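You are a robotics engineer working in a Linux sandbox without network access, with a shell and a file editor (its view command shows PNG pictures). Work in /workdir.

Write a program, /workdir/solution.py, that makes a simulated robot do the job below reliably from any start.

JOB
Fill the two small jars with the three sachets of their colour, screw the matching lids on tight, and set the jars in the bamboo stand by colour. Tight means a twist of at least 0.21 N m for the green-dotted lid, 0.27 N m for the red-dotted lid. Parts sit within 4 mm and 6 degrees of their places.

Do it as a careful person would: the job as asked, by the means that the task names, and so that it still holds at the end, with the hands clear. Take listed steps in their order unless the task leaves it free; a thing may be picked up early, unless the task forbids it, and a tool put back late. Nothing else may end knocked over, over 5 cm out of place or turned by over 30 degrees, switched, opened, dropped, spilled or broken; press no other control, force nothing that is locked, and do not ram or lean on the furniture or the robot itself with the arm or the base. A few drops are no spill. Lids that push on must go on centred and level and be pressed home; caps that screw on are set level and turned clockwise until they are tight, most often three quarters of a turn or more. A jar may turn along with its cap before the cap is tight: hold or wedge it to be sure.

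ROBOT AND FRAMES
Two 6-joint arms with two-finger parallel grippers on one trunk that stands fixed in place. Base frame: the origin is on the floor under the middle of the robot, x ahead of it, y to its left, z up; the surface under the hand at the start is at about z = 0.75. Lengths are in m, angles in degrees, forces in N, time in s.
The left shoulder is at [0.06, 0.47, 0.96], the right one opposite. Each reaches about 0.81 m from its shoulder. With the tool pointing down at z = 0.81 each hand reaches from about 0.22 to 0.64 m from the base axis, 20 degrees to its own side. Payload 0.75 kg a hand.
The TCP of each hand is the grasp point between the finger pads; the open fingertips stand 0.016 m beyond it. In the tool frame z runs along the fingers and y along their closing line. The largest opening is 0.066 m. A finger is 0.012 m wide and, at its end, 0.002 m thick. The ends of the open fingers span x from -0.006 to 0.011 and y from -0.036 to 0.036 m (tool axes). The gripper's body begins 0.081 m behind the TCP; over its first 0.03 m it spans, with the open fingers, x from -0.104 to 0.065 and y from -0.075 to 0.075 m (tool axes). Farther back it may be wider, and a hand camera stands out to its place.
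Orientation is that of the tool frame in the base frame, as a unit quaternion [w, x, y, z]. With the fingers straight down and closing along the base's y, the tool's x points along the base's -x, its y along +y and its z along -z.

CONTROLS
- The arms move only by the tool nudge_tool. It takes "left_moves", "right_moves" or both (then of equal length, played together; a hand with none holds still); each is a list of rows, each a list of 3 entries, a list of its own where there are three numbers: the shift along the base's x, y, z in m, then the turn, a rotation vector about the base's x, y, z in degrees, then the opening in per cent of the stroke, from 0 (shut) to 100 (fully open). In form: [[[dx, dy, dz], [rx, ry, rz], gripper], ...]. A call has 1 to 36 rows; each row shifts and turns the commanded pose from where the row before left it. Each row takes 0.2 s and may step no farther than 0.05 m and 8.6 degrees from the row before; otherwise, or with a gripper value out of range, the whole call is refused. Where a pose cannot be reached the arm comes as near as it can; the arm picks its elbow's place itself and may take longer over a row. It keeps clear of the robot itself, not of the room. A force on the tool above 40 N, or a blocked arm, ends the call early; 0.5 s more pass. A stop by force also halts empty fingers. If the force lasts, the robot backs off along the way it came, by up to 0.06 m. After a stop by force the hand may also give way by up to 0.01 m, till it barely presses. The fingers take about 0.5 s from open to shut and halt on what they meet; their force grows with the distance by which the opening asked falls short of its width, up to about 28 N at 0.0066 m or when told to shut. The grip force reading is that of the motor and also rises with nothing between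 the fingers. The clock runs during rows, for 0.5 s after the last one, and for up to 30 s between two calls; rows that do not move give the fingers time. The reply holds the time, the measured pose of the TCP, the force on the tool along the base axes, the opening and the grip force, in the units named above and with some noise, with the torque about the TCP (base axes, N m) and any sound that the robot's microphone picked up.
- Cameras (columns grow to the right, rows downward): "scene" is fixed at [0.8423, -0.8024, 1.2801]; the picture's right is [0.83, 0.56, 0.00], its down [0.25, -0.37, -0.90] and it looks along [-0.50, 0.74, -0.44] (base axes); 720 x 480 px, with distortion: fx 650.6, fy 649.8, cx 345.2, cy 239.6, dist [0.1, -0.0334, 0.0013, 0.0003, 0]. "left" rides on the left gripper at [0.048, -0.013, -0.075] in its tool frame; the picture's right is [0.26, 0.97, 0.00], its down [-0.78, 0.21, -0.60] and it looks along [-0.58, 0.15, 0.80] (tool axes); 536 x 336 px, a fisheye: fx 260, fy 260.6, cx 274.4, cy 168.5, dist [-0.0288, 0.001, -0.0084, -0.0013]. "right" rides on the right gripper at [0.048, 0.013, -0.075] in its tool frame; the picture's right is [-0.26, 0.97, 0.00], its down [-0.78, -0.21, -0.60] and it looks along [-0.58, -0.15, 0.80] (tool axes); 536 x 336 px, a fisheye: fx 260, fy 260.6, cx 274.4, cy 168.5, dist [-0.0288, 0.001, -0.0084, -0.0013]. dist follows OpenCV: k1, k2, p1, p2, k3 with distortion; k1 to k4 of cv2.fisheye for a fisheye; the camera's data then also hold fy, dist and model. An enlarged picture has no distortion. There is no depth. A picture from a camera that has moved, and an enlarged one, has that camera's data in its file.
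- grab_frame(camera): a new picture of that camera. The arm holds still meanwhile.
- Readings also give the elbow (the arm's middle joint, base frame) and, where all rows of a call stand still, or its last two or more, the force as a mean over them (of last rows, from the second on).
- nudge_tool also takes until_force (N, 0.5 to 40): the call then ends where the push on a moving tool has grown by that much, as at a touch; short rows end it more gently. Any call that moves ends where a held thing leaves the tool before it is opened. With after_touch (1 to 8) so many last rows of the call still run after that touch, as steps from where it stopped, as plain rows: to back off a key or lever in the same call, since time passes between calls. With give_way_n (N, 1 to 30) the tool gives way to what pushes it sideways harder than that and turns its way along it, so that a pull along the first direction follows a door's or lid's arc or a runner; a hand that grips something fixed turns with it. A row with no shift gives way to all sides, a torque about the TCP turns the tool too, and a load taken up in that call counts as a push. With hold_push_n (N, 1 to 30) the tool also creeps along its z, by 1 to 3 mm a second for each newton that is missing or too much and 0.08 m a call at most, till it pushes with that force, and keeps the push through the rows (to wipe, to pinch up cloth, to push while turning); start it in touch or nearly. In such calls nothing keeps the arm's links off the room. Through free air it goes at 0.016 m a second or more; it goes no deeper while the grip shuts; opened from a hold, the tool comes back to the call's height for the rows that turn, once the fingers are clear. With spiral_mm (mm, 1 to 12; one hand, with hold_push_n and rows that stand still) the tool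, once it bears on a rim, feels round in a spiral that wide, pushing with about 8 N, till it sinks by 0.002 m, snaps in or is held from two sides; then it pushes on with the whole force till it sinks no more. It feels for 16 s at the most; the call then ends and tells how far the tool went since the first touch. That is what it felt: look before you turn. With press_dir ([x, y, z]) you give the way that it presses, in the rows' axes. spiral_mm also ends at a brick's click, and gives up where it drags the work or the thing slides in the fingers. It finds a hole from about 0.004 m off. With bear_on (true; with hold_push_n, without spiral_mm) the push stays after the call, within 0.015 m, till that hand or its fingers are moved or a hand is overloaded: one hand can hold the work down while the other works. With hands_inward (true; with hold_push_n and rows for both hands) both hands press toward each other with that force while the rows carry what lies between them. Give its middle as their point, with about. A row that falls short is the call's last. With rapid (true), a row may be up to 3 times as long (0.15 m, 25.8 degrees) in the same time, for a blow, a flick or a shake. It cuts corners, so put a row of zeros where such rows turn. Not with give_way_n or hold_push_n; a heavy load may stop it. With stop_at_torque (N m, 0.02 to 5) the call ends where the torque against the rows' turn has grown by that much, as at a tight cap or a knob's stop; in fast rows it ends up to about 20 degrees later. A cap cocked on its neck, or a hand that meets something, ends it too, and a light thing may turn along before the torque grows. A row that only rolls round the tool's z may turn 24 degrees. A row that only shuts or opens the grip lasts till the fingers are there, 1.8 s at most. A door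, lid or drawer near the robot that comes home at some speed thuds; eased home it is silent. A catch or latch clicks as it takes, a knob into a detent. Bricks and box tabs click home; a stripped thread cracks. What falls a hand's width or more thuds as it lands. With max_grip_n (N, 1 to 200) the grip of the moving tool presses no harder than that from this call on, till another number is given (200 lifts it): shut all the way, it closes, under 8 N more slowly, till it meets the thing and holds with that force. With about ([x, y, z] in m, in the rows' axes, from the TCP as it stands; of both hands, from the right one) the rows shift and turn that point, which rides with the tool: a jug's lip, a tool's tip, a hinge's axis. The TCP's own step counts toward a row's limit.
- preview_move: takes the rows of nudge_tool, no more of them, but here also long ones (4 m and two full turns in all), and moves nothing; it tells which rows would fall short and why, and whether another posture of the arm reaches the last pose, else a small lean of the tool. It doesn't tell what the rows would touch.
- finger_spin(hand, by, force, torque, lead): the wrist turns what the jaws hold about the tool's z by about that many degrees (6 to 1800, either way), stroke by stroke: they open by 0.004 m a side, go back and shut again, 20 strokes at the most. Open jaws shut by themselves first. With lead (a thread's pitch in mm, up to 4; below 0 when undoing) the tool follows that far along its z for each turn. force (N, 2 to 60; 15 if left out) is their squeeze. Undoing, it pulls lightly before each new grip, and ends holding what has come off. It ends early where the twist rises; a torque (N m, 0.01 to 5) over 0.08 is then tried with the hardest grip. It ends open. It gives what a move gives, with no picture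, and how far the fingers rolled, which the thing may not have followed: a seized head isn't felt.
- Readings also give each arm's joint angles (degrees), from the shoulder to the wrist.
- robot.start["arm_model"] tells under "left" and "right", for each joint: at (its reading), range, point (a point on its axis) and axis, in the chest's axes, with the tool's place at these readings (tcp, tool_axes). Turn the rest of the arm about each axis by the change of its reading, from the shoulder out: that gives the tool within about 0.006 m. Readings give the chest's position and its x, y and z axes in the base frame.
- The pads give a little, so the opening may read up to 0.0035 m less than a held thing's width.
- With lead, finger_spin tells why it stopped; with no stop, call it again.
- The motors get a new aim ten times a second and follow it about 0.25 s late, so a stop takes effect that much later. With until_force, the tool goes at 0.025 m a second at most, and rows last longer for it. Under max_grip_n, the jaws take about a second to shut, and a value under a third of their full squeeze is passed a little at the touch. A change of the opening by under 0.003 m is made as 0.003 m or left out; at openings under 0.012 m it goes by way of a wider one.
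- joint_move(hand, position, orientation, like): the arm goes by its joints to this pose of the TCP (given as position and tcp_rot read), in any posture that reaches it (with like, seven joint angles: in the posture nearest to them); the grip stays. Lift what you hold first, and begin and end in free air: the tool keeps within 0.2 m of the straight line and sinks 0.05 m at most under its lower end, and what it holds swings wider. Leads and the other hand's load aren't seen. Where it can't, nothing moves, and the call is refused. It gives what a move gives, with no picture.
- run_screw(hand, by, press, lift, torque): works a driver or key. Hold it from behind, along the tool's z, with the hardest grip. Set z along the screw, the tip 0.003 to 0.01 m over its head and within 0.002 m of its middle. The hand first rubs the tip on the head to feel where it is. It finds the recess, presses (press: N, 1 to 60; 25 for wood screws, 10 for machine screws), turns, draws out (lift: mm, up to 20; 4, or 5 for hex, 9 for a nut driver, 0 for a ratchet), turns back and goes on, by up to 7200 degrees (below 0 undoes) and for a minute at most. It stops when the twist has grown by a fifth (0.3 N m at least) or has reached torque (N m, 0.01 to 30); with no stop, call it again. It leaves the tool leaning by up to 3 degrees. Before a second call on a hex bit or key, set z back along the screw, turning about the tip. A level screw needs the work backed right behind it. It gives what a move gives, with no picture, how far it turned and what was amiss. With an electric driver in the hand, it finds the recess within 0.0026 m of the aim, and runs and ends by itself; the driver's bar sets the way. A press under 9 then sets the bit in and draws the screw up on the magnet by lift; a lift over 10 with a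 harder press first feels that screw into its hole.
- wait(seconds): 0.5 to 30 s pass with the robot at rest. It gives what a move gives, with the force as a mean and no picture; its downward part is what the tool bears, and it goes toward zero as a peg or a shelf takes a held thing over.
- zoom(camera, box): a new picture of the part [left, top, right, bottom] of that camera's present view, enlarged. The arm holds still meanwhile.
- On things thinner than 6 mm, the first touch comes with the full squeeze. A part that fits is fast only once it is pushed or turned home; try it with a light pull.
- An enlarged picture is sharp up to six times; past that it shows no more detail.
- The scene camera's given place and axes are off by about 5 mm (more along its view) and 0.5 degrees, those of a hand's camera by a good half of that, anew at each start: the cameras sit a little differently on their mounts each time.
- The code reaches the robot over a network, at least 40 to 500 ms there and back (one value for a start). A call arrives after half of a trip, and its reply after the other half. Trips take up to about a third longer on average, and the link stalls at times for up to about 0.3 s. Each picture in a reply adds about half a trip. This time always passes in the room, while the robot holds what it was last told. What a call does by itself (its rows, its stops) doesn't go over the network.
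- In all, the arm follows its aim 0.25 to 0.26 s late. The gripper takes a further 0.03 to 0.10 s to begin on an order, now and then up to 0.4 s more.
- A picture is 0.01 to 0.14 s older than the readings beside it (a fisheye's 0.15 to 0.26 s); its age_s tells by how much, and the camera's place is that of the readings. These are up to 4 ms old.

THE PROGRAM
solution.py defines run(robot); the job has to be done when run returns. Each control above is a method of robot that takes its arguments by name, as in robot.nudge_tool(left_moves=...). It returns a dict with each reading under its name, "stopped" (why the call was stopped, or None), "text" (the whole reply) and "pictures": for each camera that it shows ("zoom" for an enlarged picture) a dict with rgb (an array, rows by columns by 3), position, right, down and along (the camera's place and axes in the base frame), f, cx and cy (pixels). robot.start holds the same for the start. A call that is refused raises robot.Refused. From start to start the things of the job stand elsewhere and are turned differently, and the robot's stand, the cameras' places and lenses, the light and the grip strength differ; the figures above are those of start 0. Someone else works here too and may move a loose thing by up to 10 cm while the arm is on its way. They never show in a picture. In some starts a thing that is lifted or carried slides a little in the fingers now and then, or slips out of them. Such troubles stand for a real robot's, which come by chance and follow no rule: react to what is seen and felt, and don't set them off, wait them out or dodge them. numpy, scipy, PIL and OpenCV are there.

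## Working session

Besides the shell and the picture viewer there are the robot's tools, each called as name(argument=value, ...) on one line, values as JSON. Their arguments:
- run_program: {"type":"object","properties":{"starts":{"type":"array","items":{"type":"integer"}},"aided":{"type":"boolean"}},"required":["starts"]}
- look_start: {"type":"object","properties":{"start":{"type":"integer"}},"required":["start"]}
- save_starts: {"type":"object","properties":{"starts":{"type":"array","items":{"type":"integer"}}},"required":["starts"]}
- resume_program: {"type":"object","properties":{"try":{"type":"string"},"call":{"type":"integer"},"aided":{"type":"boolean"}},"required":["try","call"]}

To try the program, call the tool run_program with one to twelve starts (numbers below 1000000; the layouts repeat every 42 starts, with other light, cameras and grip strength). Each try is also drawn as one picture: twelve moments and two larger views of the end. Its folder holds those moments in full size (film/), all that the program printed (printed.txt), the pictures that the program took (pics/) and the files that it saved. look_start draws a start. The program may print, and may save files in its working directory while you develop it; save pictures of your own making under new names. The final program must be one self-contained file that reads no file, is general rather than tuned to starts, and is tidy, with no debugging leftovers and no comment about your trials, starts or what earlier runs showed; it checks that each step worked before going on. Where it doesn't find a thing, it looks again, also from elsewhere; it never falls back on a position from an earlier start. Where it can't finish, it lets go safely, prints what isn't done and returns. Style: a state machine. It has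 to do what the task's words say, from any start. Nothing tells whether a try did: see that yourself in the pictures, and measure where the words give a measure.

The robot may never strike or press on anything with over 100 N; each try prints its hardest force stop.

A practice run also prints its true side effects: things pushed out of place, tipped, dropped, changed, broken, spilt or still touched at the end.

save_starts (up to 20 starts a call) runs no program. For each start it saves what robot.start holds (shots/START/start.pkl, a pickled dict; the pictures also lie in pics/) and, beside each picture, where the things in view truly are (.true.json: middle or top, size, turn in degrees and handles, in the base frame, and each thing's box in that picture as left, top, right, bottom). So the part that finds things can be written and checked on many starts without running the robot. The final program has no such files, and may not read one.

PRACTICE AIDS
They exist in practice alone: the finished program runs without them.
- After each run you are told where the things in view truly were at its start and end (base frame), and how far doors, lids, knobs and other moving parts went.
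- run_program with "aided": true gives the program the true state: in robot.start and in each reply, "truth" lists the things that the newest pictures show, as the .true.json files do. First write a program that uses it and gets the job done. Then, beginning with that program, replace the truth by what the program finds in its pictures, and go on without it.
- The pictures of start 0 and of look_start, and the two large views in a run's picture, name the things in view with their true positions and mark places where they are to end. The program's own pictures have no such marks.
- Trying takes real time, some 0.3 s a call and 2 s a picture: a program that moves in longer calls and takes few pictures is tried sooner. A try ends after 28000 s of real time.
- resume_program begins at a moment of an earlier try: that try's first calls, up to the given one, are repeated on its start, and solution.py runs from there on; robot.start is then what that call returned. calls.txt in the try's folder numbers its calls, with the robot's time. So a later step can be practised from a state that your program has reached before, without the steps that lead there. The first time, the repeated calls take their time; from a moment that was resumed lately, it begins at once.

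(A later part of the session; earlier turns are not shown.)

```bash
cd /workdir && cat src/40_scene.py src/45_table.py
```

```text
# ---------------------------------------------------------------- what is known

class Scene:
    """The things' poses and the errors of the arms' readings, estimated together by a Kalman filter."""

    ARM_SPREAD = np.r_[np.array([1, 0.7, 0.7, 2, 2, 2]) * DEG, [3 * MM] * 3, [0.3 * DEG] * 3]
    VIEW_NOISE = np.r_[[0.4 * MM] * 3, [0.08 * DEG] * 3]
    STANDING = np.r_[0.03, 0.03, 0.3 * MM, 0.05 * DEG, 0.05 * DEG, 0.2]
    GRIPPED = np.r_[2 * MM, 0.3 * MM, 2 * MM, 0.7 * DEG, 3 * DEG, 0.7 * DEG]
    FIXED = np.zeros(6)
    BENCH = (Body(box((-0.2, -0.8, 0.5), (0.16, 0.8, 0.83))), frame())

    def __init__(self, robot):
        self.arms = []
        self.arms += [Arm(robot, side, self.arms) for side in ("left", "right")]
        self.jars = {colour: Jar(colour + " jar", colour) for colour in COLOURS}
        self.lids = {colour: Lid(colour + "-dotted lid", colour) for colour in COLOURS}
        self.stand, self.rack = Stand("stand"), Rack("rack")
        self.sachets = [Sachet("sachet") for _ in Rack.PLACES]
        self.fingertips = {arm: Fingertips("fingertips") for arm in self.arms}
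        self.loose = [self.stand, *self.lids.values(), *self.jars.values(), self.rack]
        self.things = self.loose + self.sachets
        members = self.arms + self.things + list(self.fingertips.values())
        ends = np.cumsum([12 if member in self.arms else 6 for member in members])
        self.state, self.doubt = np.zeros(ends[-1]), np.zeros((ends[-1], ends[-1]))
        for member, first, end in zip(members, np.r_[0, ends], ends):
            member.slots, member.errors = np.arange(first, end), self.state[first:end]
        for arm, tips in self.fingertips.items():
            self.doubt[arm.slots, arm.slots] = self.ARM_SPREAD ** 2
            self.put(tips, arm, frame(), self.FIXED)
        for sachet, place in zip(self.sachets, Rack.PLACES):
            self.put(sachet, self.rack, frame(place + Z * Rack.PLATE[2]), self.FIXED)
        self.postures = {arm: arm.joints for arm in self.arms}

    # -- bookkeeping

    def put(self, thing, holder, held, spread):
        """Forget where a thing has been seen and expect it at a pose in a holder's frame."""
        thing.holder, thing.anchor, thing.errors[:] = holder, held, 0
        self.doubt[thing.slots] = self.doubt[:, thing.slots] = 0
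        self.loosen(thing, spread)

    def loosen(self, thing, spread):
        """Allow for a thing's having shifted. In a hand the spread is one about the TCP."""
        lever = adjoint(inverse(thing.anchor)) if thing.holder in self.arms else np.eye(6)
        self.doubt[np.ix_(thing.slots, thing.slots)] += lever * spread ** 2 @ lever.T

    def put_down(self, thing, pose, height=0.0):
        self.put(thing, None, shifted(on_table(pose[:2, 3], heading(pose[:3, 0])), Z * height), self.STANDING)

    def put_in_hand(self, thing, arm):
        held = inverse(arm.pose) @ thing.pose
        self.put(thing, arm, shifted(held, -Y * held[1, 3]), self.GRIPPED)

    def held_by(self, holder):
        return [thing for thing in self.things if thing.holder is holder]

    def solids(self, *left_out):
        """All that is known to be in the room, but for some things or arms and whatever they hold."""
        things = [thing for thing in self.things if thing.found and not set(thing.chain) & set(left_out)]
        solids = [(thing.body, thing.pose) for thing in things if not isinstance(thing.holder, Jar) or thing in self.loose]
        return [self.BENCH] + solids + [solid for arm in self.arms if arm not in left_out for solid in arm.solids(arm.joints)]

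    # -- seeing

    def view(self, arm, picture, thing=None):
        """A test of which points a hand's picture shows, with nothing but the thing itself in the way."""
        pose = thing.pose if thing else None
        solids = [solid for solid in self.solids() if not np.array_equal(solid[1], pose)]
        blockers = [(body, inverse(pose)) for body, pose in solids + arm.solids(picture.joints)[:1]]

        def in_view(points):
            seen = picture.contains(picture.pixels(points))
            for body, back in blockers:
                seen &= ~body.hides(apply(back, picture.eye), apply(back, points))
            return seen
        return in_view

    def absorb(self, arm, thing, sighting):
        """Take in a sighting, unless it doesn't agree with what is known."""
        for each in self.arms:
            self.doubt[each.slots[:6], each.slots[:6]] += (0.08 * DEG) ** 2 * np.abs(each.joints - self.postures[each])
            self.postures[each] = each.joints
        slots = np.unique(np.concatenate([link.slots for link in [arm] + thing.chain]))
        back, before = inverse(sighting.pose) @ sighting.picture.pose, self.state.copy()

        def miss(change):
            self.state[slots] = before[slots] + change
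            return difference(back @ inverse(arm.camera_at(sighting.picture.joints)) @ thing.pose, frame())

        noise = np.linalg.inv(sighting.information) + adjoint(back) * self.VIEW_NOISE ** 2 @ adjoint(back).T
        noise[5, 5] += thing.is_round
        change = np.zeros_like(before)
        for _ in range(3):
            now = miss(change[slots])
            slopes = np.stack([(miss(change[slots] + d) - now) / 1e-6 for d in np.eye(len(slots)) * 1e-6], 1)
            surprise = slopes @ change[slots] - now
            weight = np.linalg.inv(slopes @ self.doubt[np.ix_(slots, slots)] @ slopes.T + noise)
            gain = self.doubt[:, slots] @ slopes.T @ weight
            change = gain @ surprise
        sighting.oddness = np.sqrt(surprise @ weight @ surprise)
        agrees = sighting.oddness < 7
        self.state[:] = before + change * agrees
        self.doubt -= gain @ slopes @ self.doubt[slots] * agrees
        self.doubt = (self.doubt + self.doubt.T) / 2
        return agrees

    def shown(self, arm, thing):
        """The points of a thing's outline that a hand's camera should have in view, and their share."""
        arm.lens.pose, arm.lens.joints = arm.camera_at(arm.joints), arm.joints
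        parts = thing.outline(apply(inverse(thing.pose), arm.lens.eye))
        points = apply(thing.pose, np.concatenate([part[1] for part in parts]))
        seen = self.view(arm, arm.lens, thing)(points)
        return points[seen], seen.mean()

    def sight(self, arm, thing, reach=0.008):
        """Measure a thing within reach of where it is expected. Gives the picture if it is there."""
        points, share = self.shown(arm, thing)
        if share < 0.3:
            return None
        picture = arm.zoom((points[:, None] + box([-reach / 2] * 3, [reach / 2] * 3)).reshape(-1, 3))
        sighting = Sighting(picture, thing, picture.match(thing, thing.pose, reach)[1], self.view(arm, picture, thing))
        if sighting.cover < thing.least_cover:
            return None
        if thing.holder is arm:
            self.loosen(thing, self.GRIPPED / 2)
        if self.absorb(arm, thing, sighting):
            return picture
        doubt = self.doubt.copy()
        self.loosen(thing, self.GRIPPED * 4 if thing.holder in self.arms else self.STANDING)
        if self.absorb(arm, thing, sighting):
            return picture
        self.doubt = doubt
        return None

    def sight_fingertips(self, arm):
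        tips = self.fingertips[arm]
        picture = arm.zoom(apply(arm.pose, box((-0.015, -0.048, 0), (0.018, 0.048, 0.022))))
        sighting = Sighting(picture, tips, arm.pose, lambda points: picture.contains(picture.pixels(points)), (30, 10, 4))
        return sighting.cover > 0.7 and self.absorb(arm, tips, sighting)

    def discover(self, arm, picture, thing):
        """Search a wide picture for a thing that stands on the table, and measure it if it is there."""
        others = [other for other in self.loose if other.found and other is not thing and not other.holder]
        guesses = [pose for pose in thing.guesses(picture)
                   if all(other.body.distance(apply(inverse(other.pose), pose[:3, 3] + Z * 0.01)) > 0.01 for other in others)]
        matches = sorted((picture.match(thing, pose, 0.025) for pose in guesses), key=lambda match: -match[0])
        for score, pose in matches[:2]:
            if score > 0.3:
                self.put_down(thing, pose)
                if self.sight(arm, thing, 0.012):
                    return True
        thing.anchor = None
        return False

    def colour_votes(self, arm, picture, sachet):
        """How much of a sachet's face shows each colour, and how much of that face is in view."""
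        toward = unit(apply(inverse(sachet.pose), picture.eye) - Z * 0.08)[1]
        face = grid(np.linspace(-0.012, 0.012, 5), [np.sign(toward) * 3.5 * MM], np.linspace(0.06, 0.104, 12))
        points = apply(sachet.pose, face)
        pixels, seen = picture.pixels(points), self.view(arm, picture, sachet)(points)
        shares = [picture.sample(colour, pixels) > 0.4 for colour in COLOURS] + [seen]
        return np.mean(np.array(shares) & seen, 1) * abs(toward)


class TableMap:
    """Which parts of the table are bare, going by the colour of the table top round the things."""

    CELL = 0.01
    LINES = np.arange(0.15, 0.85, CELL), np.arange(-0.7, 0.7, CELL)

    def __init__(self, scene, views):
        cells = grid(*self.LINES, [TABLE])
        near = np.min([thing.body.distance(apply(inverse(thing.pose), cells + Z * MM)) for thing in scene.loose], 0)
        votes = np.where(near < 0.008, 100.0, 0.0)
        for arm, picture in views:
            picture.pose = arm.camera_at(picture.joints)
            seen = scene.view(arm, picture)(cells) & (unit(picture.eye - cells)[:, 2] > 0.4)
            shades = np.log(picture.sample("rgb", picture.pixels(cells)) + 10)
            tints, round_things = np.diff(shades), seen & (near > 0.015) & (near < 0.04)
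            if round_things.sum() > 20:
                alike = length(tints - np.median(tints[round_things], 0)) < 0.13
                votes += seen * np.where(alike, 1, -1)
        shape = [len(line) for line in self.LINES]
        bare = cv2.medianBlur((votes > 0).astype(np.uint8).reshape(shape), 3)
        self.room = cv2.distanceTransform(bare, cv2.DIST_L2, 5) * self.CELL - self.CELL / 2
        self.cells = cells

    def room_at(self, points):
        """How far bare table stretches round each point."""
        indices = [np.clip(np.round((points[..., i] - line[0]) / self.CELL).astype(int), 0, len(line) - 1)
                   for i, line in enumerate(self.LINES)]
        return self.room[tuple(indices)]
```

```bash
cd /workdir && cat src/50_plans.py src/60_job.py src/dev.py
```

```text
# ---------------------------------------------------------------- plans

def side_grip(height, pitch):
    """The tool's pose in the frame of a jar that it holds from the side."""
    return frame((-0.006, 0, height), tool_axes(0, pitch * DEG))


LEVEL_GRIPS = [(0, side_grip(0.085, 84)), (0.6, side_grip(0.092, 84))]
ANY_GRIPS = LEVEL_GRIPS + [(4, side_grip(0.09, 70)), (8, side_grip(0.09, 55))]
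LID_GRIP = frame(Z * 0.0205, tool_axes(0))
SACHET_GRIP = frame(Z * 0.11, tool_axes(0, 35 * DEG))
SACHET_OPENING = 0.024

# While it is filled the jar leans away from the right hand, so that the sachets stack on its lower wall.
# A station is a frame at the jar's foot: x along the sachets' width, y toward that wall, z along the jar.
STATION_LEAN, STATION_TO_JAR = 24 * DEG, turn(Z * 110 * DEG)


class Planner:
    """Chooses ways, grips and places that keep the arms clear of the room and of their own limits."""

    TABLE_TOP = (Body(box((0.2, -0.8, TABLE - 0.1), (1.0, 0.8, TABLE))), frame())
    CLUTTER_HEIGHT = 0.09

    def __init__(self, scene):
        self.scene, self.table = scene, None
        self.left, self.right = scene.arms

    def pose_costs(self, arm, tools, room, opening, load=()):
        """The costs of working precisely at these tool poses. load lists solids in the tool's frame."""
        postures = [arm.joints_for(tool) for tool in tools]
        yield sum(arm.strain(q) for q in postures) + min(3, crowding(0.08 * abs(postures[0][4])))
        for q, tool in zip(postures, tools):
            solids = arm.solids(q, opening) + [(body, tool @ held) for body, held in load]
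            yield sum(crowding(min(gap(solid, other) for solid in solids)) for other in room)

    def route(self, arm, goal):
        """Joint angles, one a row, that lead through free air to a pose: up, across and down."""
        start, room = arm.pose, self.scene.solids(arm) + [self.TABLE_TOP]
        load = [(thing.body, thing.held) for thing in self.scene.held_by(arm)]

        def gaps(q):
            solids = arm.solids(q)
            solids += [(body, solids[0][1] @ held) for body, held in load]
            return np.array([min(gap(solid, other, 0.025) for solid in solids) for other in room])

        def rows(height, across):
            path = [arm.joints]
            over_start, over_goal = (shifted(pose, Z * max(0, height - pose[2, 3])) for pose in (start, goal))
            path += arm.line(path[-1], over_start) if height > start[2, 3] else []
            path += across(path[-1], over_goal)
            return np.array(path + (arm.line(path[-1], goal) if height > goal[2, 3] else []))

        def costs(option):
            yield 6 * option[0] + 0.5 * (option[1] == arm.arc)
            path = rows(*option)
            twisted = np.abs(np.diff(path, axis=0)).max() > 13 * DEG or length(path[-1] - arm.joints_for(goal)) > DEG
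            yield UNFIT if twisted else max(0, max(map(arm.strain, path)) - max(map(arm.strain, path[[0, -1]])))
            yield sum(self.load_costs(arm, path))
            worst = np.zeros(len(room))
            for q in np.concatenate([path[1:], (path[1:] + path[:-1]) / 2]):
                now = np.maximum(worst, [crowding(m) * (m < allowed) for m, allowed in zip(gaps(q), at_ends)])
                yield (now - worst).sum()
                worst = now

        at_goal = gaps(arm.joints_for(goal))
        at_ends = np.minimum(gaps(arm.joints), np.maximum(at_goal, 3 * MM)) - MM
        heights = min(start[2, 3], goal[2, 3]) + np.arange(0, 0.32, 0.03)
        best, _ = cheapest(itertools.product(heights, (arm.line, arm.arc)), costs)
        require(best, f"the {arm.side} arm has no free way")
        return list(rows(*best)[1:])

    def load_costs(self, arm, path):
        """A carried jar stays about upright, and high over whatever isn't known to be bare table."""
        for jar in set(self.scene.held_by(arm)) & set(self.scene.jars.values()):
            poses = np.array([arm.tool_at(q) @ jar.held for q in path])
            yield UNFIT * (max(map(tilt, poses)) > 45 * DEG)
            away = np.minimum(*(length(poses[:, :2, 3] - end[:2, 3]) for end in poses[[0, -1]])) > 0.015
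            low = poses[:, 2, 3] < TABLE + self.CLUTTER_HEIGHT
            yield 8 * np.any(away & low & (self.table.room_at(poses[:, :3, 3]) < Jar.RADIUS + 0.012))

    def rest(self, arm):
        """A pose out of the other arm's way."""
        yaw = np.sign(arm.shoulder[1]) * -20 * DEG
        return frame(arm.shoulder + level(yaw) * 0.24 + Z * 0.06, tool_axes(yaw))

    def lookouts(self, arm):
        """Poses from which a hand's camera overlooks its side of the table."""
        for reach, inward in ((0.31, 35), (0.44, 50), (0.42, 15), (0.3, 70), (0.3, -5)):
            yaw = np.sign(arm.shoulder[1]) * -inward * DEG
            yield frame(arm.shoulder + level(yaw) * reach + Z * 0.06, tool_axes(yaw, -5 * DEG))

    def viewpoint(self, arm, point, distance, yaw, pitch, slant=14 * DEG):
        """The tool pose that has a point in view just before the fingertips, or None if it isn't free."""
        axes = tool_axes(yaw, pitch)
        ray = axes @ (-np.sin(slant), 0, np.cos(slant))
        tool = frame(point - ray * distance - axes @ (arm.mount[:3, 3] * (1, 0, 1)), axes)
        load = [(thing.body, thing.held) for thing in self.scene.held_by(arm)]
        return tool if sum(self.pose_costs(arm, [tool], self.scene.solids(arm), arm.opening, load)) < 3.1 else None

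    def side_hold(self, arm, place, room, grips):
        """The best tool pose for holding a jar at a place from the side, and its cost."""
        def tool(aside, grip):
            return frame(place[:3, 3], rot(Z * (arm.bearing(place[:3, 3]) + aside))) @ grip[1]

        def costs(option):
            yield option[1][0] + (option[0] / (35 * DEG)) ** 2
            hold = tool(*option)
            yield from self.pose_costs(arm, [hold, backed(hold), shifted(backed(hold), Z * 0.08)], room, STROKE)

        best, cost = cheapest(itertools.product(np.arange(-70, 71, 7) * DEG, grips), costs)
        return best and tool(*best), cost

    def lid_hold(self, lid, room):
        """The best tool pose for picking up a lid, and its cost."""
        def tool(aside):
            return on_table(lid.at(0), self.right.bearing(lid.at(0)) + aside) @ LID_GRIP

        def costs(aside):
            yield (aside / (120 * DEG)) ** 2
            yield from self.pose_costs(self.right, [tool(aside), backed(tool(aside), 0.06)], room, STROKE)

        best, cost = cheapest(np.arange(-150, 151, 15) * DEG, costs)
        return None if best is None else tool(best), cost

    def sachet_hold(self, sachet):
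        """The tool pose for taking a sachet from the rack, with the hand on its own side."""
        flipped = sachet.pose[:3, 0] @ level(self.left.bearing(sachet.at(0))) < 0
        return sachet.pose @ turn(Z * np.pi * flipped) @ SACHET_GRIP

    def station(self, jar):
        """Where the right hand holds a jar for the left one to fill it."""
        room, grip = self.scene.solids(*self.scene.arms), inverse(jar.held)
        picks = [self.sachet_hold(sachet) for sachet in self.scene.held_by(self.scene.rack) if sachet.colour == jar.colour]
        picking = [solid for pick in picks for lift in (0, 0.07, 0.14)
                   for solid in self.left.solids(self.left.joints_for(shifted(pick, Z * lift)), SACHET_OPENING)]

        def pose(x, y, height, yaw):
            return frame((x, y, TABLE + height), rot(Z * yaw) @ rot(-X * STATION_LEAN))

        def costs(option):
            yield 12 * option[2] + ((option[3] + 40 * DEG) / (40 * DEG)) ** 2 + 3 * abs(option[1] + 0.06)
            station = pose(*option)
            hold = station @ STATION_TO_JAR @ grip
            fills = [station @ frame(at) @ SACHET_GRIP for at in (Z * 0.045, Z * 0.16, (-0.11, 0, 0.15))]
            holding = self.right.solids(self.right.joints_for(hold)) + [(jar.body, station)]
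            yield 2 * (option[2] < self.CLUTTER_HEIGHT and self.table.room_at(station[:3, 3]) < Jar.RADIUS)
            yield sum(self.left.strain(self.left.joints_for(fill)) for fill in fills)
            yield from self.pose_costs(self.right, [hold], room, None, [(jar.body, jar.held)])
            yield from self.pose_costs(self.left, fills, room + holding[:2], SACHET_OPENING)
            yield 2 * crowding(min(gap(solid, other) for solid in holding for other in picking) - 0.01)

        options = grid(np.arange(0.27, 0.5, 0.04), np.arange(-0.22, 0.1, 0.04), (0.035, 0.07, 0.15),
                       np.arange(-70, 1, 15) * DEG)
        best, _ = cheapest(options, costs)
        require(best is not None, "there is no room for filling the " + jar.name)
        return pose(*best)

    def places(self, jar, costs):
        """The best place on the bare table to set a jar down, and its cost. costs(place, room) rates one."""
        room = self.scene.solids(*self.scene.arms, jar)
        points = grid(np.arange(0.24, 0.7, 0.015), np.arange(-0.6, 0.2, 0.015))

        def all_costs(place):
            yield crowding(2 * (self.table.room_at(place[:3, 3]) - Jar.RADIUS))
            rating = costs(place, room)
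            yield next(rating)
            yield sum(crowding(1.5 * gap((jar.body, place), other)) for other in room)
            yield from rating
            yield self.side_hold(self.right, place, room, [(0, inverse(jar.held))] if jar.holder else LEVEL_GRIPS)[1]

        return cheapest(map(on_table, points[self.table.room_at(points) > Jar.RADIUS]), all_costs)

    def capping_costs(self, jar, place, room):
        """The costs of screwing a jar's lid on at a place, with the left hand steadying the jar."""
        turning = frame(place[:3, 3] + Z * (Jar.LID_SET + 0.04), tool_axes(self.right.bearing(place[:3, 3])))
        reaching = frame(place[:3, 3], rot(Z * self.left.bearing(place[:3, 3]))) @ LEVEL_GRIPS[0][1]
        yield sum(arm.strain(arm.joints_for(tool)) for arm, tool in ((self.right, turning), (self.left, reaching)))
        hold, cost = self.side_hold(self.left, place, room, LEVEL_GRIPS)
        yield cost
        lid = self.scene.lids[jar.colour]
        if not lid.holder:
            steadying = self.left.solids(self.left.joints_for(hold), 2 * Jar.RADIUS) + [(jar.body, place)]
            yield self.lid_hold(lid, self.scene.solids(*self.scene.arms, jar, lid) + steadying)[1]

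    def capping_place(self, jar):
        return self.places(jar, functools.partial(self.capping_costs, jar))

    def parking_place(self, jar):
        """A place where a jar is in nobody's way."""
        scene = self.scene
        lids = [lid for lid in scene.lids.values() if not lid.holder]
        others = [other for other in scene.jars.values() if other is not jar and not other.holder]

        def costs(place, room):
            crowded = [apart(place, lid.pose) - 0.065 for lid in lids]
            crowded += [apart(place, scene.stand.well(colour)) - 0.06 for colour in COLOURS]
            yield (sum(crowding(margin / 2.5) for margin in crowded)
                   + 25 * max(0, 0.92 - length(place[:2, 3] - self.left.shoulder[:2])))
            for other in others:
                room = scene.solids(*scene.arms, jar, other) + [(jar.body, place)]
                yield self.side_hold(self.right, other.pose, room, ANY_GRIPS)[1]

        return self.places(jar, costs)

    def standing_cost(self, order):
        """The cost of taking the jars to their wells in this order."""
        scene, total = self.scene, 0.0
        poses = {jar: jar.pose for jar in scene.jars.values()}
        fixed = scene.solids(*scene.arms, *poses)
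        for jar in order:
            room = fixed + [(other.body, pose) for other, pose in poses.items() if other is not jar]
            poses[jar] = scene.stand.well(jar.colour)
            total += sum(self.side_hold(self.right, place, room, ANY_GRIPS)[1] for place in (jar.pose, poses[jar]))
        return total


# ---------------------------------------------------------------- the job

class Job:
    """A state machine: each state does one step, checks it and returns the next state."""

    VIEWS = ((0, 5, 0.30), (45, 15, 0.29), (-45, 15, 0.29), (0, 35, 0.30), (-25, -10, 0.27), (40, 35, 0.30),
             (-40, 35, 0.30), (0, 50, 0.30), (75, 10, 0.29))

    def __init__(self, robot):
        self.robot, self.scene = robot, Scene(robot)
        self.plan = Planner(self.scene)
        self.left, self.right = self.scene.arms
        self.wide_views = []

    # -- moving and looking

    def travel(self, arm, goal):
        if arm.miss(goal) > 3 * MM:
            arm.follow(self.plan.route(arm, goal))

    def look_round(self, arm, point):
        """Take a hand's camera to one free viewpoint of a point after another."""
        for aside, pitch, distance in self.VIEWS:
            tool = self.plan.viewpoint(arm, point, distance, arm.bearing(point) + aside * DEG, pitch * DEG)
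            if tool is not None and tool[2, 3] > TABLE + 0.17:
                self.travel(arm, tool)
                yield

    def search(self, arm, things):
        """Look over the table from one lookout after another till the things are found."""
        for lookout in self.plan.lookouts(arm):
            self.travel(arm, lookout)
            picture = arm.look()
            self.wide_views.append((arm, picture))
            if arm not in self.tips_seen and self.scene.sight_fingertips(arm):
                self.tips_seen.add(arm)
            for thing in things:
                if not thing.found:
                    picture.pose = arm.camera_at(picture.joints)
                    self.scene.discover(arm, picture, thing)
            if all(thing.found for thing in things):
                return True
        return False

    def survey(self):
        scene = self.scene
        self.tips_seen = set()
        self.travel(self.left, self.plan.rest(self.left))
        self.search(self.right, scene.loose[:-1])
        landmarks = [thing for thing in scene.loose[:-1] if thing.found]
        point = np.mean([thing.at(0.01) for thing in landmarks[:3]], 0)
        for _ in itertools.islice(self.look_round(self.right, point), 5):
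            self.wide_views.append((self.right, self.right.look()))
            for thing in landmarks:
                scene.sight(self.right, thing, 0.025)
        self.travel(self.right, self.plan.rest(self.right))
        self.search(self.left, scene.loose)
        votes = np.zeros((6, 3))
        for _ in itertools.islice(self.look_round(self.left, scene.rack.at(0.025)), 5):
            self.wide_views.append((self.left, self.left.look()))
            scene.sight(self.left, scene.stand, 0.025)
            picture = scene.sight(self.left, scene.rack, 0.025)
            if picture:
                votes += [scene.colour_votes(self.left, self.wide_views[-1][1], sachet) for sachet in scene.sachets]
        print(votes.T*100)
        self.plan.table = TableMap(scene, self.wide_views)


# ---- development only
import pickle, sys, traceback, time
np.set_printoptions(suppress=True, linewidth=200, precision=1)
class Tap:
    def __init__(s, robot):
        s._r = robot; s.start = robot.start; s.Refused = robot.Refused; s.log = []; s.npic = 3
    def __getattr__(s, name):
        f = getattr(s._r, name)
        def g(**k):
            r = f(**k)
            s.log.append((name, k, {a: ({c: {x: y for x, y in p.items() if x != 'rgb'} for c, p in b.items()} if a == 'pictures' else b) for a, b in r.items()}))
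            return r
        return g
    def save(s):
        pickle.dump(s.log, open('log.pkl', 'wb'))
        pickle.dump({k: v for k, v in s.start.items()}, open('start.pkl', 'wb'))
TAP = None
def N(): return '#%d' % len(TAP.log) if TAP else ''
def dev_run(robot, body):
    import contextlib
    global TAP
    TAP = Tap(robot)
    with open('out.txt', 'w') as f, contextlib.redirect_stdout(f):
        try: body(TAP)
        except BaseException: traceback.print_exc(file=f); print(traceback.format_exc()[-300:], file=sys.stderr)
        finally: TAP.save()
def pz(p): return '%s y%.0f t%.1f' % (p[:3, 3] * 1000 - [0, 0, 750], heading(p[:3, 0]) / DEG, tilt(p) / DEG)
def wrap_method(cls, name):
    def deco(f):
        old = getattr(cls, name)
        setattr(cls, name, lambda self, *a, **k: f(old, self, *a, **k))
    return deco
LAST = {}
@wrap_method(Sighting, '__init__')
def _(old, self, *a, **k):
    old(self, *a, **k); LAST['s'] = self
@wrap_method(Scene, 'sight')
def _(old, self, arm, thing, *a, **k):
    LAST['s'] = None; before = thing.pose; r = old(self, arm, thing, *a, **k); s = LAST['s']
    if s is not None:
        print('   ', N(), 'sight', arm.side[0], thing.name, 'OK' if r else 'NO', 'cov %.2f odd %.1f' % (s.cover, getattr(s, 'oddness', -1)), 'saw', (s.pose[:3, 3] - before[:3, 3]) * 1000, 'now', pz(thing.pose))
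        SEEN.append((len(TAP.log), arm.side, thing.name, before, s.pose, s.picture.pose, bool(r)))
    return r
SEEN = []
@wrap_method(Scene, 'sight_fingertips')
def _(old, self, arm):
    r = old(self, arm); print('   ', N(), 'tips', arm.side, r, '%.2f' % LAST['s'].cover, arm.errors[6:9] * 1000); return r
@wrap_method(Arm, 'settle')
def _(old, self, goal, *a, **k):
    n = len(TAP.log)
    try: old(self, goal, *a, **k)
    finally:
        d = difference(self.pose, goal); print('   ', N(), 'settle', self.side[0], len(TAP.log) - n, 'calls', d[:3] * 1000, d[3:] / DEG, 'q', np.round(self.joints / DEG))
```

View /workdir/start0/pics/000_scene.png

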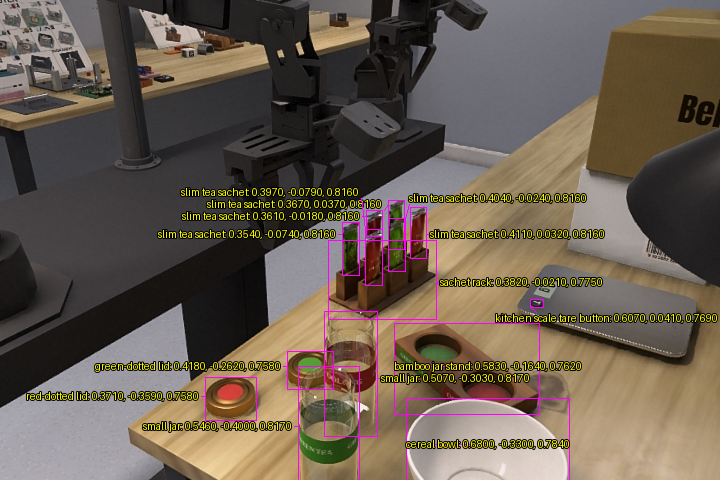

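View /workdir/tmp/lay0.png

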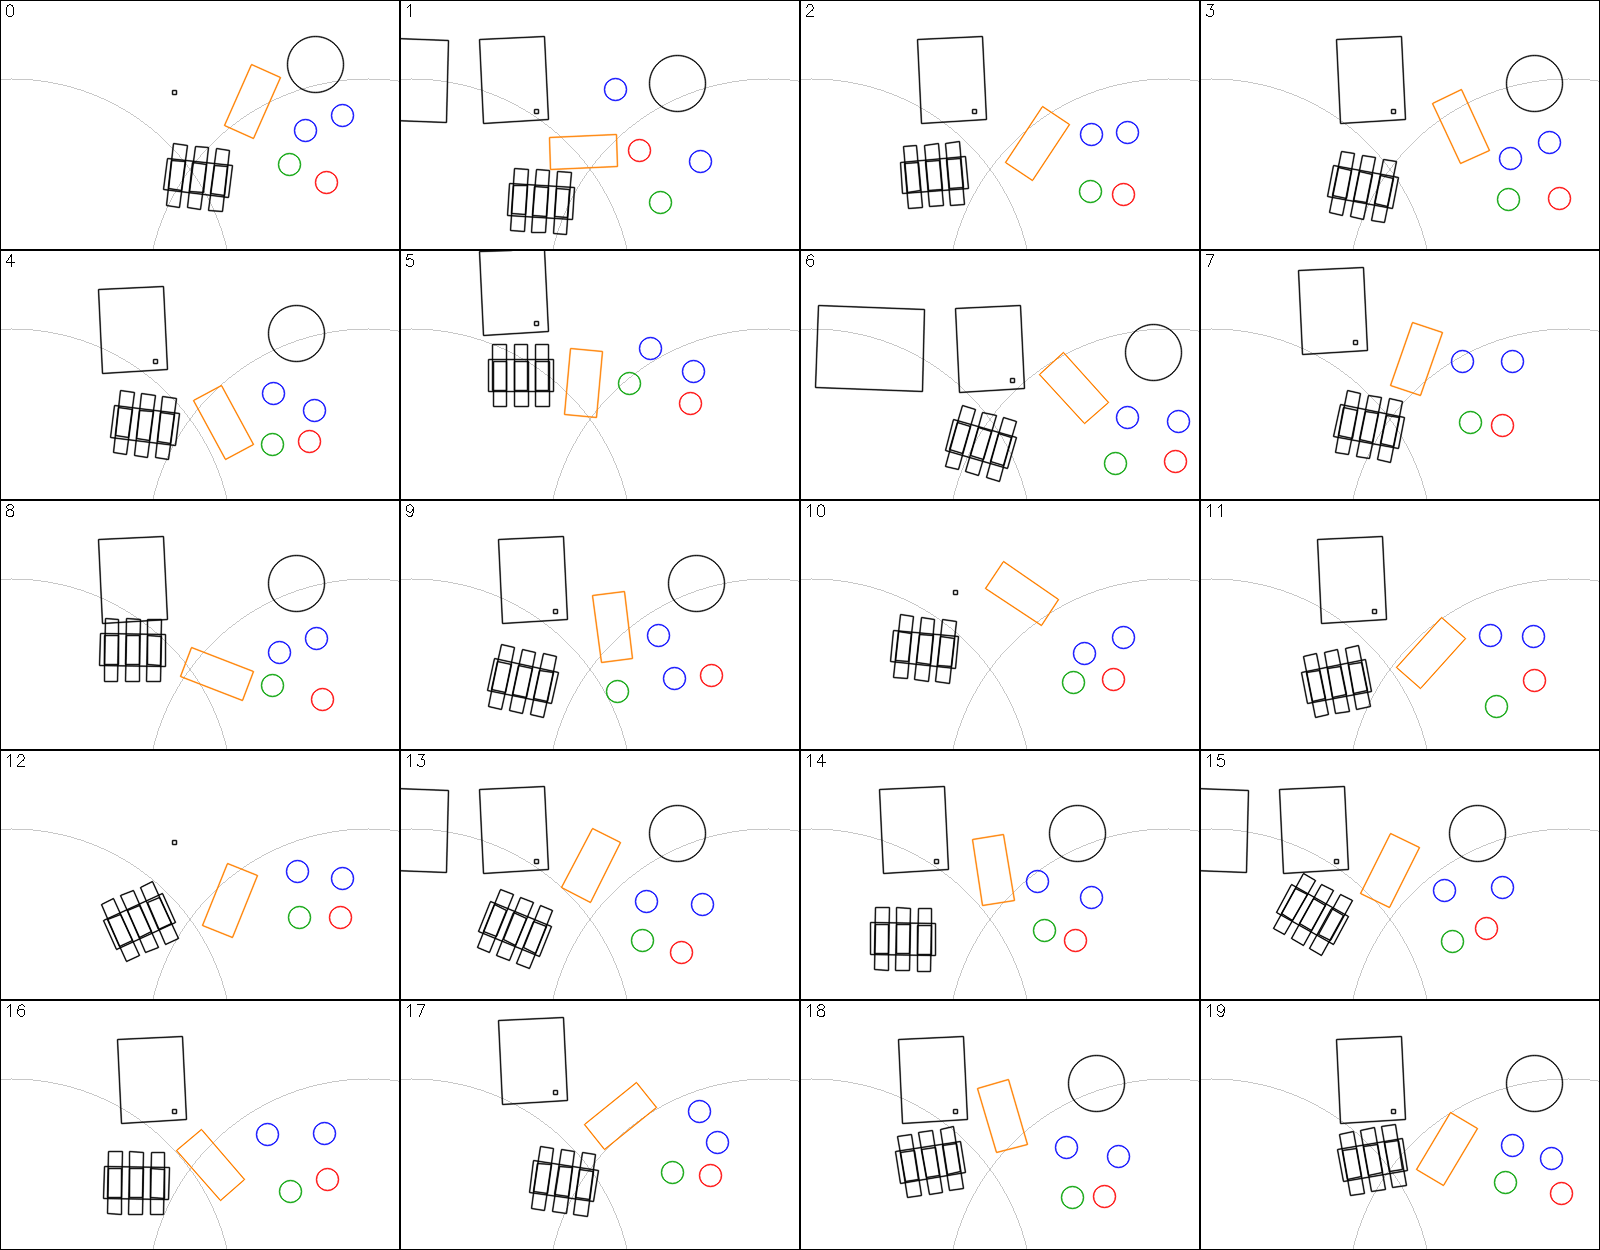

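```bash
cd /workdir && cat layouts.py replay.py devdata.py mont.py body.py; cat runs/017_start0/out.txt | head -60; ls runs/017_start0
```

```text
import json,glob,numpy as np
def things(s):
    out={}
    for c in('scene','left','right'):
        for t in json.load(open(f'shots/{s}/pics/000_{c}.true.json'))['things']:
            out[(t['name'],tuple(t.get('centre',t.get('top',[]))))]=t
    return list(out.values())
from devdata import *
from layouts import things
def truth(s):
    T=things(s%42); o={}
    for t in T:
        for k,n in(('stand','stand'),('rack','rack'),('green-dotted','green-dotted lid'),('red-dotted','red-dotted lid')):
            if k in t['name']: o[n]=on_table(t['centre'],t['yaw']*DEG)
    o['jars']=[on_table(t['centre']) for t in T if t['name']=='small jar']; return o
def replay(run,verbose=False,ims=None,only=None):
    r,pics,log=load(run); sc=Scene(r); seen={e[0]:e for e in pickle.load(open(run+'/survey.pkl','rb'))['seen']}; odd=[]
    for i in sorted(pics):
        if pics[i][1]['kind']!='zoom': continue
        a,p=pic(sc,pics[i])
        if i not in seen:
            s=Sighting(p,sc.fingertips[a],a.pose,lambda x:p.contains(p.pixels(x)),(30,10,4)); sc.absorb(a,sc.fingertips[a],s); continue
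        _,side,name,before,saw,cam,ok=seen[i]; th=[t for t in sc.loose if t.name==name][0]
        guess=p.pose@inverse(cam)@saw
        if not th.found:
            if not ok: continue
            sc.put_down(th,guess)
        s=Sighting(p,th,p.match(th,guess if ok else th.pose,0.006 if ok else 0.02)[1],sc.view(a,p,th)); good=s.cover>th.least_cover and sc.absorb(a,th,s)
        odd.append((name,getattr(s,'oddness',-1),s.cover))
        if verbose: print(i,side,name,'%.2f %.1f'%(s.cover,getattr(s,'oddness',-1)),good,pz(th.pose),'raw',pz(s.pose))
        if ims is not None and name==only: ims.append((i,draw(p,th,th.pose,view=sc.view(a,p,th))))
    return sc,odd
def errors(sc,s):
    T=truth(s); out=''
    for th in sc.loose:
        if th.found:
            t=T.get(th.name); t=min(T['jars'],key=lambda j:apart(j,th.pose)) if t is None else t
            out+=' %s%s'%(th.name[:1]+th.name[-3],(th.pose[:2,3]-t[:2,3])*1000)+('' if th.is_round else '%.1f'%(wrap(heading(th.pose[:3,0])-heading(t[:3,0]),np.pi)/DEG))
    return out
if __name__=='__main__':
    import sys
    for run in sys.argv[1:]:
        sc,odd=replay(run); print(run[-8:],errors(sc,int(run.split('start')[1])))
        print('     ',{n:np.round([o for m,o,c in odd if m==n],1).tolist() for n in('stand','rack')})
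from lib import *
import pickle,glob,json
np.set_printoptions(suppress=True,linewidth=220,precision=1)
class Rb: pass
def load(run):
    """robot stub, dict call no. -> (camera, data dict with path, last readings), log"""
    r=Rb(); r.start=pickle.load(open(run+'/start.pkl','rb')); log=pickle.load(open(run+'/log.pkl','rb'))
    files=sorted(glob.glob(run+'/pics/*.png'),key=lambda f:int(f.split('/')[-1].split('_')[0]))[3:]; pics={}; fi=0; last=r.start
    for i,(n,k,rep) in enumerate(log):
        if 'left_position' in rep: last=rep
        for c,p in (rep.get('pictures') or {}).items():
            pics[i+1]=(k.get('camera'),dict(p,path=files[fi],kind=n),last); fi+=1
    return r,pics,log
def pic(scene,entry):
    cam,d,last=entry; d=dict(d,rgb=cv2.imread(d['path'])[...,::-1])
    for a in scene.arms: a._read(last)
    if cam=='scene': return None,Picture(d)
    a=scene.arms[cam=='right']; return a,a._picture(d)
def image(p): return np.ascontiguousarray(p.rgb[...,::-1].astype(np.uint8))
def draw(p,thing,pose,im=None,col=(255,0,255),view=None):
    im=image(p) if im is None else im
    for k,pts,o in thing.outline(apply(inverse(pose),p.eye)):
        if len(pts):
            pts=apply(pose,pts)
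            if view: pts=pts[view(pts)]
            for u in p.pixels(pts): cv2.circle(im,(int(u[0]*16),int(u[1]*16)),16,col,-1,cv2.LINE_AA,4)
    return im
def tile(ims,cols,path='tmp/m.png',scale=1.0,labels=None):
    ims=[cv2.resize(i,None,fx=scale,fy=scale,interpolation=cv2.INTER_AREA) for i in ims]; h=max(i.shape[0] for i in ims); w=max(i.shape[1] for i in ims)
    out=np.zeros((h*-(-len(ims)//cols),w*cols,3),np.uint8)
    for n,i in enumerate(ims):
        if labels: cv2.putText(i,str(labels[n]),(3,14),0,0.5,(0,255,255),1)
        out[n//cols*h:n//cols*h+i.shape[0],n%cols*w:n%cols*w+i.shape[1]]=i
    cv2.imwrite(path,out)
def pz(p): return '%s y%.1f t%.1f' % (p[:3, 3] * 1000 - [0, 0, 750], heading(p[:3, 0]) / DEG, tilt(p) / DEG)
import sys
from devdata import *
run=sys.argv[1]; a,b=int(sys.argv[2]),int(sys.argv[3]); cams=sys.argv[4].split(','); cols=int(sys.argv[5]) if len(sys.argv)>5 else 4; sc=float(sys.argv[6]) if len(sys.argv)>6 else 0.7
r,pics,log=load('runs/'+run)
ids=[i for i in pics if a<=i<=b and pics[i][0] in cams]
tile([cv2.imread(pics[i][1]['path']) for i in ids],cols,scale=sc,labels=[f'{i} {pics[i][0]}' for i in ids]); print(ids)
def body(robot):
    job=Job(robot); t=time.time()
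    try: job.survey()
    finally:
        sc=job.scene; print('cpu',time.process_time(),'t',job.right.reading['time_s'])
        for th in sc.loose: print(th.name, pz(th.pose) if th.found else None)
        pickle.dump(dict(state=sc.state,doubt=sc.doubt,anchors=[t.anchor for t in sc.things],views=[(a.side,p.joints) for a,p in job.wide_views],seen=SEEN),open('survey.pkl','wb'))
def run(robot): dev_run(robot,body)
    #4 tips right True 1.00 [-0.8  1.6  0.8]
    #5 sight r stand OK cov 0.80 odd 1.5 saw [ 4.6  3.5 -5.1] now [ 583.5 -159.7   -0. ] y-26 t0.0
    #6 sight r green-dotted lid OK cov 1.00 odd 4.8 saw [-2.3  0.8  4.7] now [ 414.3 -257.9    0.4] y-4 t0.0
    #7 sight r red-dotted lid OK cov 1.00 odd 1.6 saw [-1.1  1.1  1.4] now [ 367.  -353.9    0.1] y-0 t0.0
    #8 sight r red jar OK cov 0.88 odd 5.2 saw [-0.7  2.6  1.5] now [ 503.8 -302.3    0.3] y4 t0.1
    #11 sight r green jar OK cov 0.83 odd 1.8 saw [2.1 0.8 0.3] now [ 540.8 -400.    -0. ] y-0 t0.0
    #14 sight r stand OK cov 0.78 odd 4.7 saw [-2.4 -2.4  1.8] now [ 585.1 -161.8   -0.5] y-26 t0.0
    #15 sight r green-dotted lid OK cov 1.00 odd 2.8 saw [0.6 2.4 1.5] now [ 416.3 -259.1    0.4] y-2 t0.0
    #16 sight r green jar OK cov 0.94 odd 3.1 saw [2.4 1.7 1.7] now [ 540.4 -398.1    0.2] y3 t0.0
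    #17 sight r red jar OK cov 0.81 odd 2.9 saw [0.6 1.6 0.2] now [ 503.7 -301.3    0.3] y2 t0.1
    #20 sight r stand OK cov 0.90 odd 4.1 saw [ 0.2 -0.9  3.3] now [ 584.  -161.8   -0.6] y-25 t0.1
    #21 sight r green-dotted lid OK cov 1.00 odd 2.5 saw [1.4 0.4 1.1] now [ 416.6 -260.7    0.3] y-2 t0.0
    #22 sight r green jar OK cov 0.86 odd 2.8 saw [ 2.5 -0.1 -0.1] now [ 542.7 -399.2    0.1] y2 t0.0
    #23 sight r red jar OK cov 0.81 odd 1.5 saw [0.9 0.7 0.2] now [ 504.3 -302.5    0.3] y-2 t0.1
    #26 sight r stand NO cov 0.77 odd 7.3 saw [ 2.  -0.3 -2.8] now [ 582.7 -161.7   -0.7] y-25 t0.1
    #27 sight r green-dotted lid OK cov 1.00 odd 1.2 saw [-0.2 -0.2  0. ] now [ 415.9 -261.1    0.2] y-1 t0.0
    #28 sight r red-dotted lid OK cov 1.00 odd 2.1 saw [-0.1  0.1 -0.6] now [ 369.2 -358.4   -0. ] y-0 t0.0
    #29 sight r green jar OK cov 0.96 odd 1.2 saw [ 0.1  0.2 -0.6] now [ 543.7 -399.     0. ] y2 t0.0
    #30 sight r red jar OK cov 0.90 odd 2.1 saw [-0.2  0.7  0.8] now [ 504.4 -302.3    0.4] y-1 t0.1
    #33 sight r stand OK cov 0.86 odd 5.7 saw [ 2.   1.  -1.1] now [ 582.1 -161.4   -0.6] y-24 t0.1
    #34 sight r green-dotted lid OK cov 1.00 odd 2.4 saw [-0.7 -0.6  0.2] now [ 414.6 -261.5    0.3] y-1 t0.0
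    #35 sight r green jar OK cov 0.96 odd 1.8 saw [-1.1  0.  -0.6] now [ 542.4 -398.8   -0. ] y-1 t0.0
    #36 sight r red jar OK cov 0.87 odd 2.7 saw [-0.  -0.1 -0.2] now [ 504.  -301.8    0.3] y1 t0.1
    #39 sight r stand OK cov 0.90 odd 3.8 saw [-1.  -0.3 -0.4] now [ 582.5 -160.5   -0.6] y-24 t0.1
    #40 sight r green-dotted lid OK cov 1.00 odd 1.6 saw [1.  0.4 0.5] now [ 415.7 -261.1    0.3] y-1 t0.0
    #41 sight r red-dotted lid OK cov 1.00 odd 1.9 saw [ 0.5  0.3 -0.2] now [ 368.9 -358.6   -0.1] y-0 t0.0
    #42 sight r red jar NO cov 0.79 odd 9.3 saw [-0.2  1.2  0. ] now [ 504.2 -302.1    0.3] y1 t0.1
    #46 tips left True 1.00 [0.4 4.3 0.4]
    #49 sight l rack OK cov 0.93 odd 0.7 saw [3.3 0.5 0.5] now [384.7 -20.9   0. ] y-102 t0.0
    #52 sight l stand OK cov 0.81 odd 4.0 saw [  5.2 -22.3   1.3] now [ 585.9 -166.7   -0.6] y-25 t0.1
    #53 sight l rack OK cov 0.93 odd 6.6 saw [4.4 3.4 7.2] now [385.6 -17.7   1.2] y-98 t0.0
    #56 sight l stand OK cov 0.83 odd 3.8 saw [ 1.4  5.1 -2.9] now [ 586.8 -168.6   -0.9] y-25 t0.1
    #57 sight l rack OK cov 1.00 odd 3.8 saw [ 1.6 -1.8  0.7] now [386.1 -20.2   1.1] y-98 t0.0
    #60 sight l stand OK cov 0.74 odd 2.9 saw [-0.9 -1.6 -2. ] now [ 586.4 -168.    -1. ] y-25 t0.2
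    #61 sight l rack OK cov 0.60 odd 6.1 saw [-0.6 -0.6  1. ] now [385.7 -19.7   1.5] y-98 t0.1
    #64 sight l stand NO cov 0.74 odd 9.3 saw [ 5.  -1.8 -2. ] now [ 586.3 -168.1   -1.1] y-25 t0.2
    #65 sight l rack OK cov 0.93 odd 3.3 saw [ 1.2  0.3 -1.7] now [385.7 -20.2   1.3] y-98 t0.1
    #68 sight l stand OK cov 1.00 odd 5.1 saw [ 1.6  1.3 -1.5] now [ 585.4 -167.5   -1. ] y-25 t0.2
    #69 sight l rack OK cov 1.00 odd 3.3 saw [-0.6 -0.4 -1.1] now [384.2 -20.2   1.2] y-98 t0.1
[[172.6   0.    0.   61.5 134.8   0. ]
 [  0.  114.3 169.3   0.    0.   88.3]
 [225.  157.1 217.4 133.7 184.3 126. ]]
cpu 4.243412521 t 77.0
stand [ 585.4 -167.5   -1. ] y-25 t0.2
green-dotted lid [ 417.5 -266.2    0.2] y-1 t0.0
red-dotted lid [ 370.  -363.1   -0.1] y-0 t0.0
green jar [ 543.9 -404.8   -0. ] y-1 t0.0
red jar [ 505.7 -307.8    0.2] y-2 t0.1
rack [384.2 -20.2   1.2] y-98 t0.1
calls.txt
film
film.png
log.pkl
out.txt
pics
printed.txt
solution.py
start.pkl
survey.pkl
```

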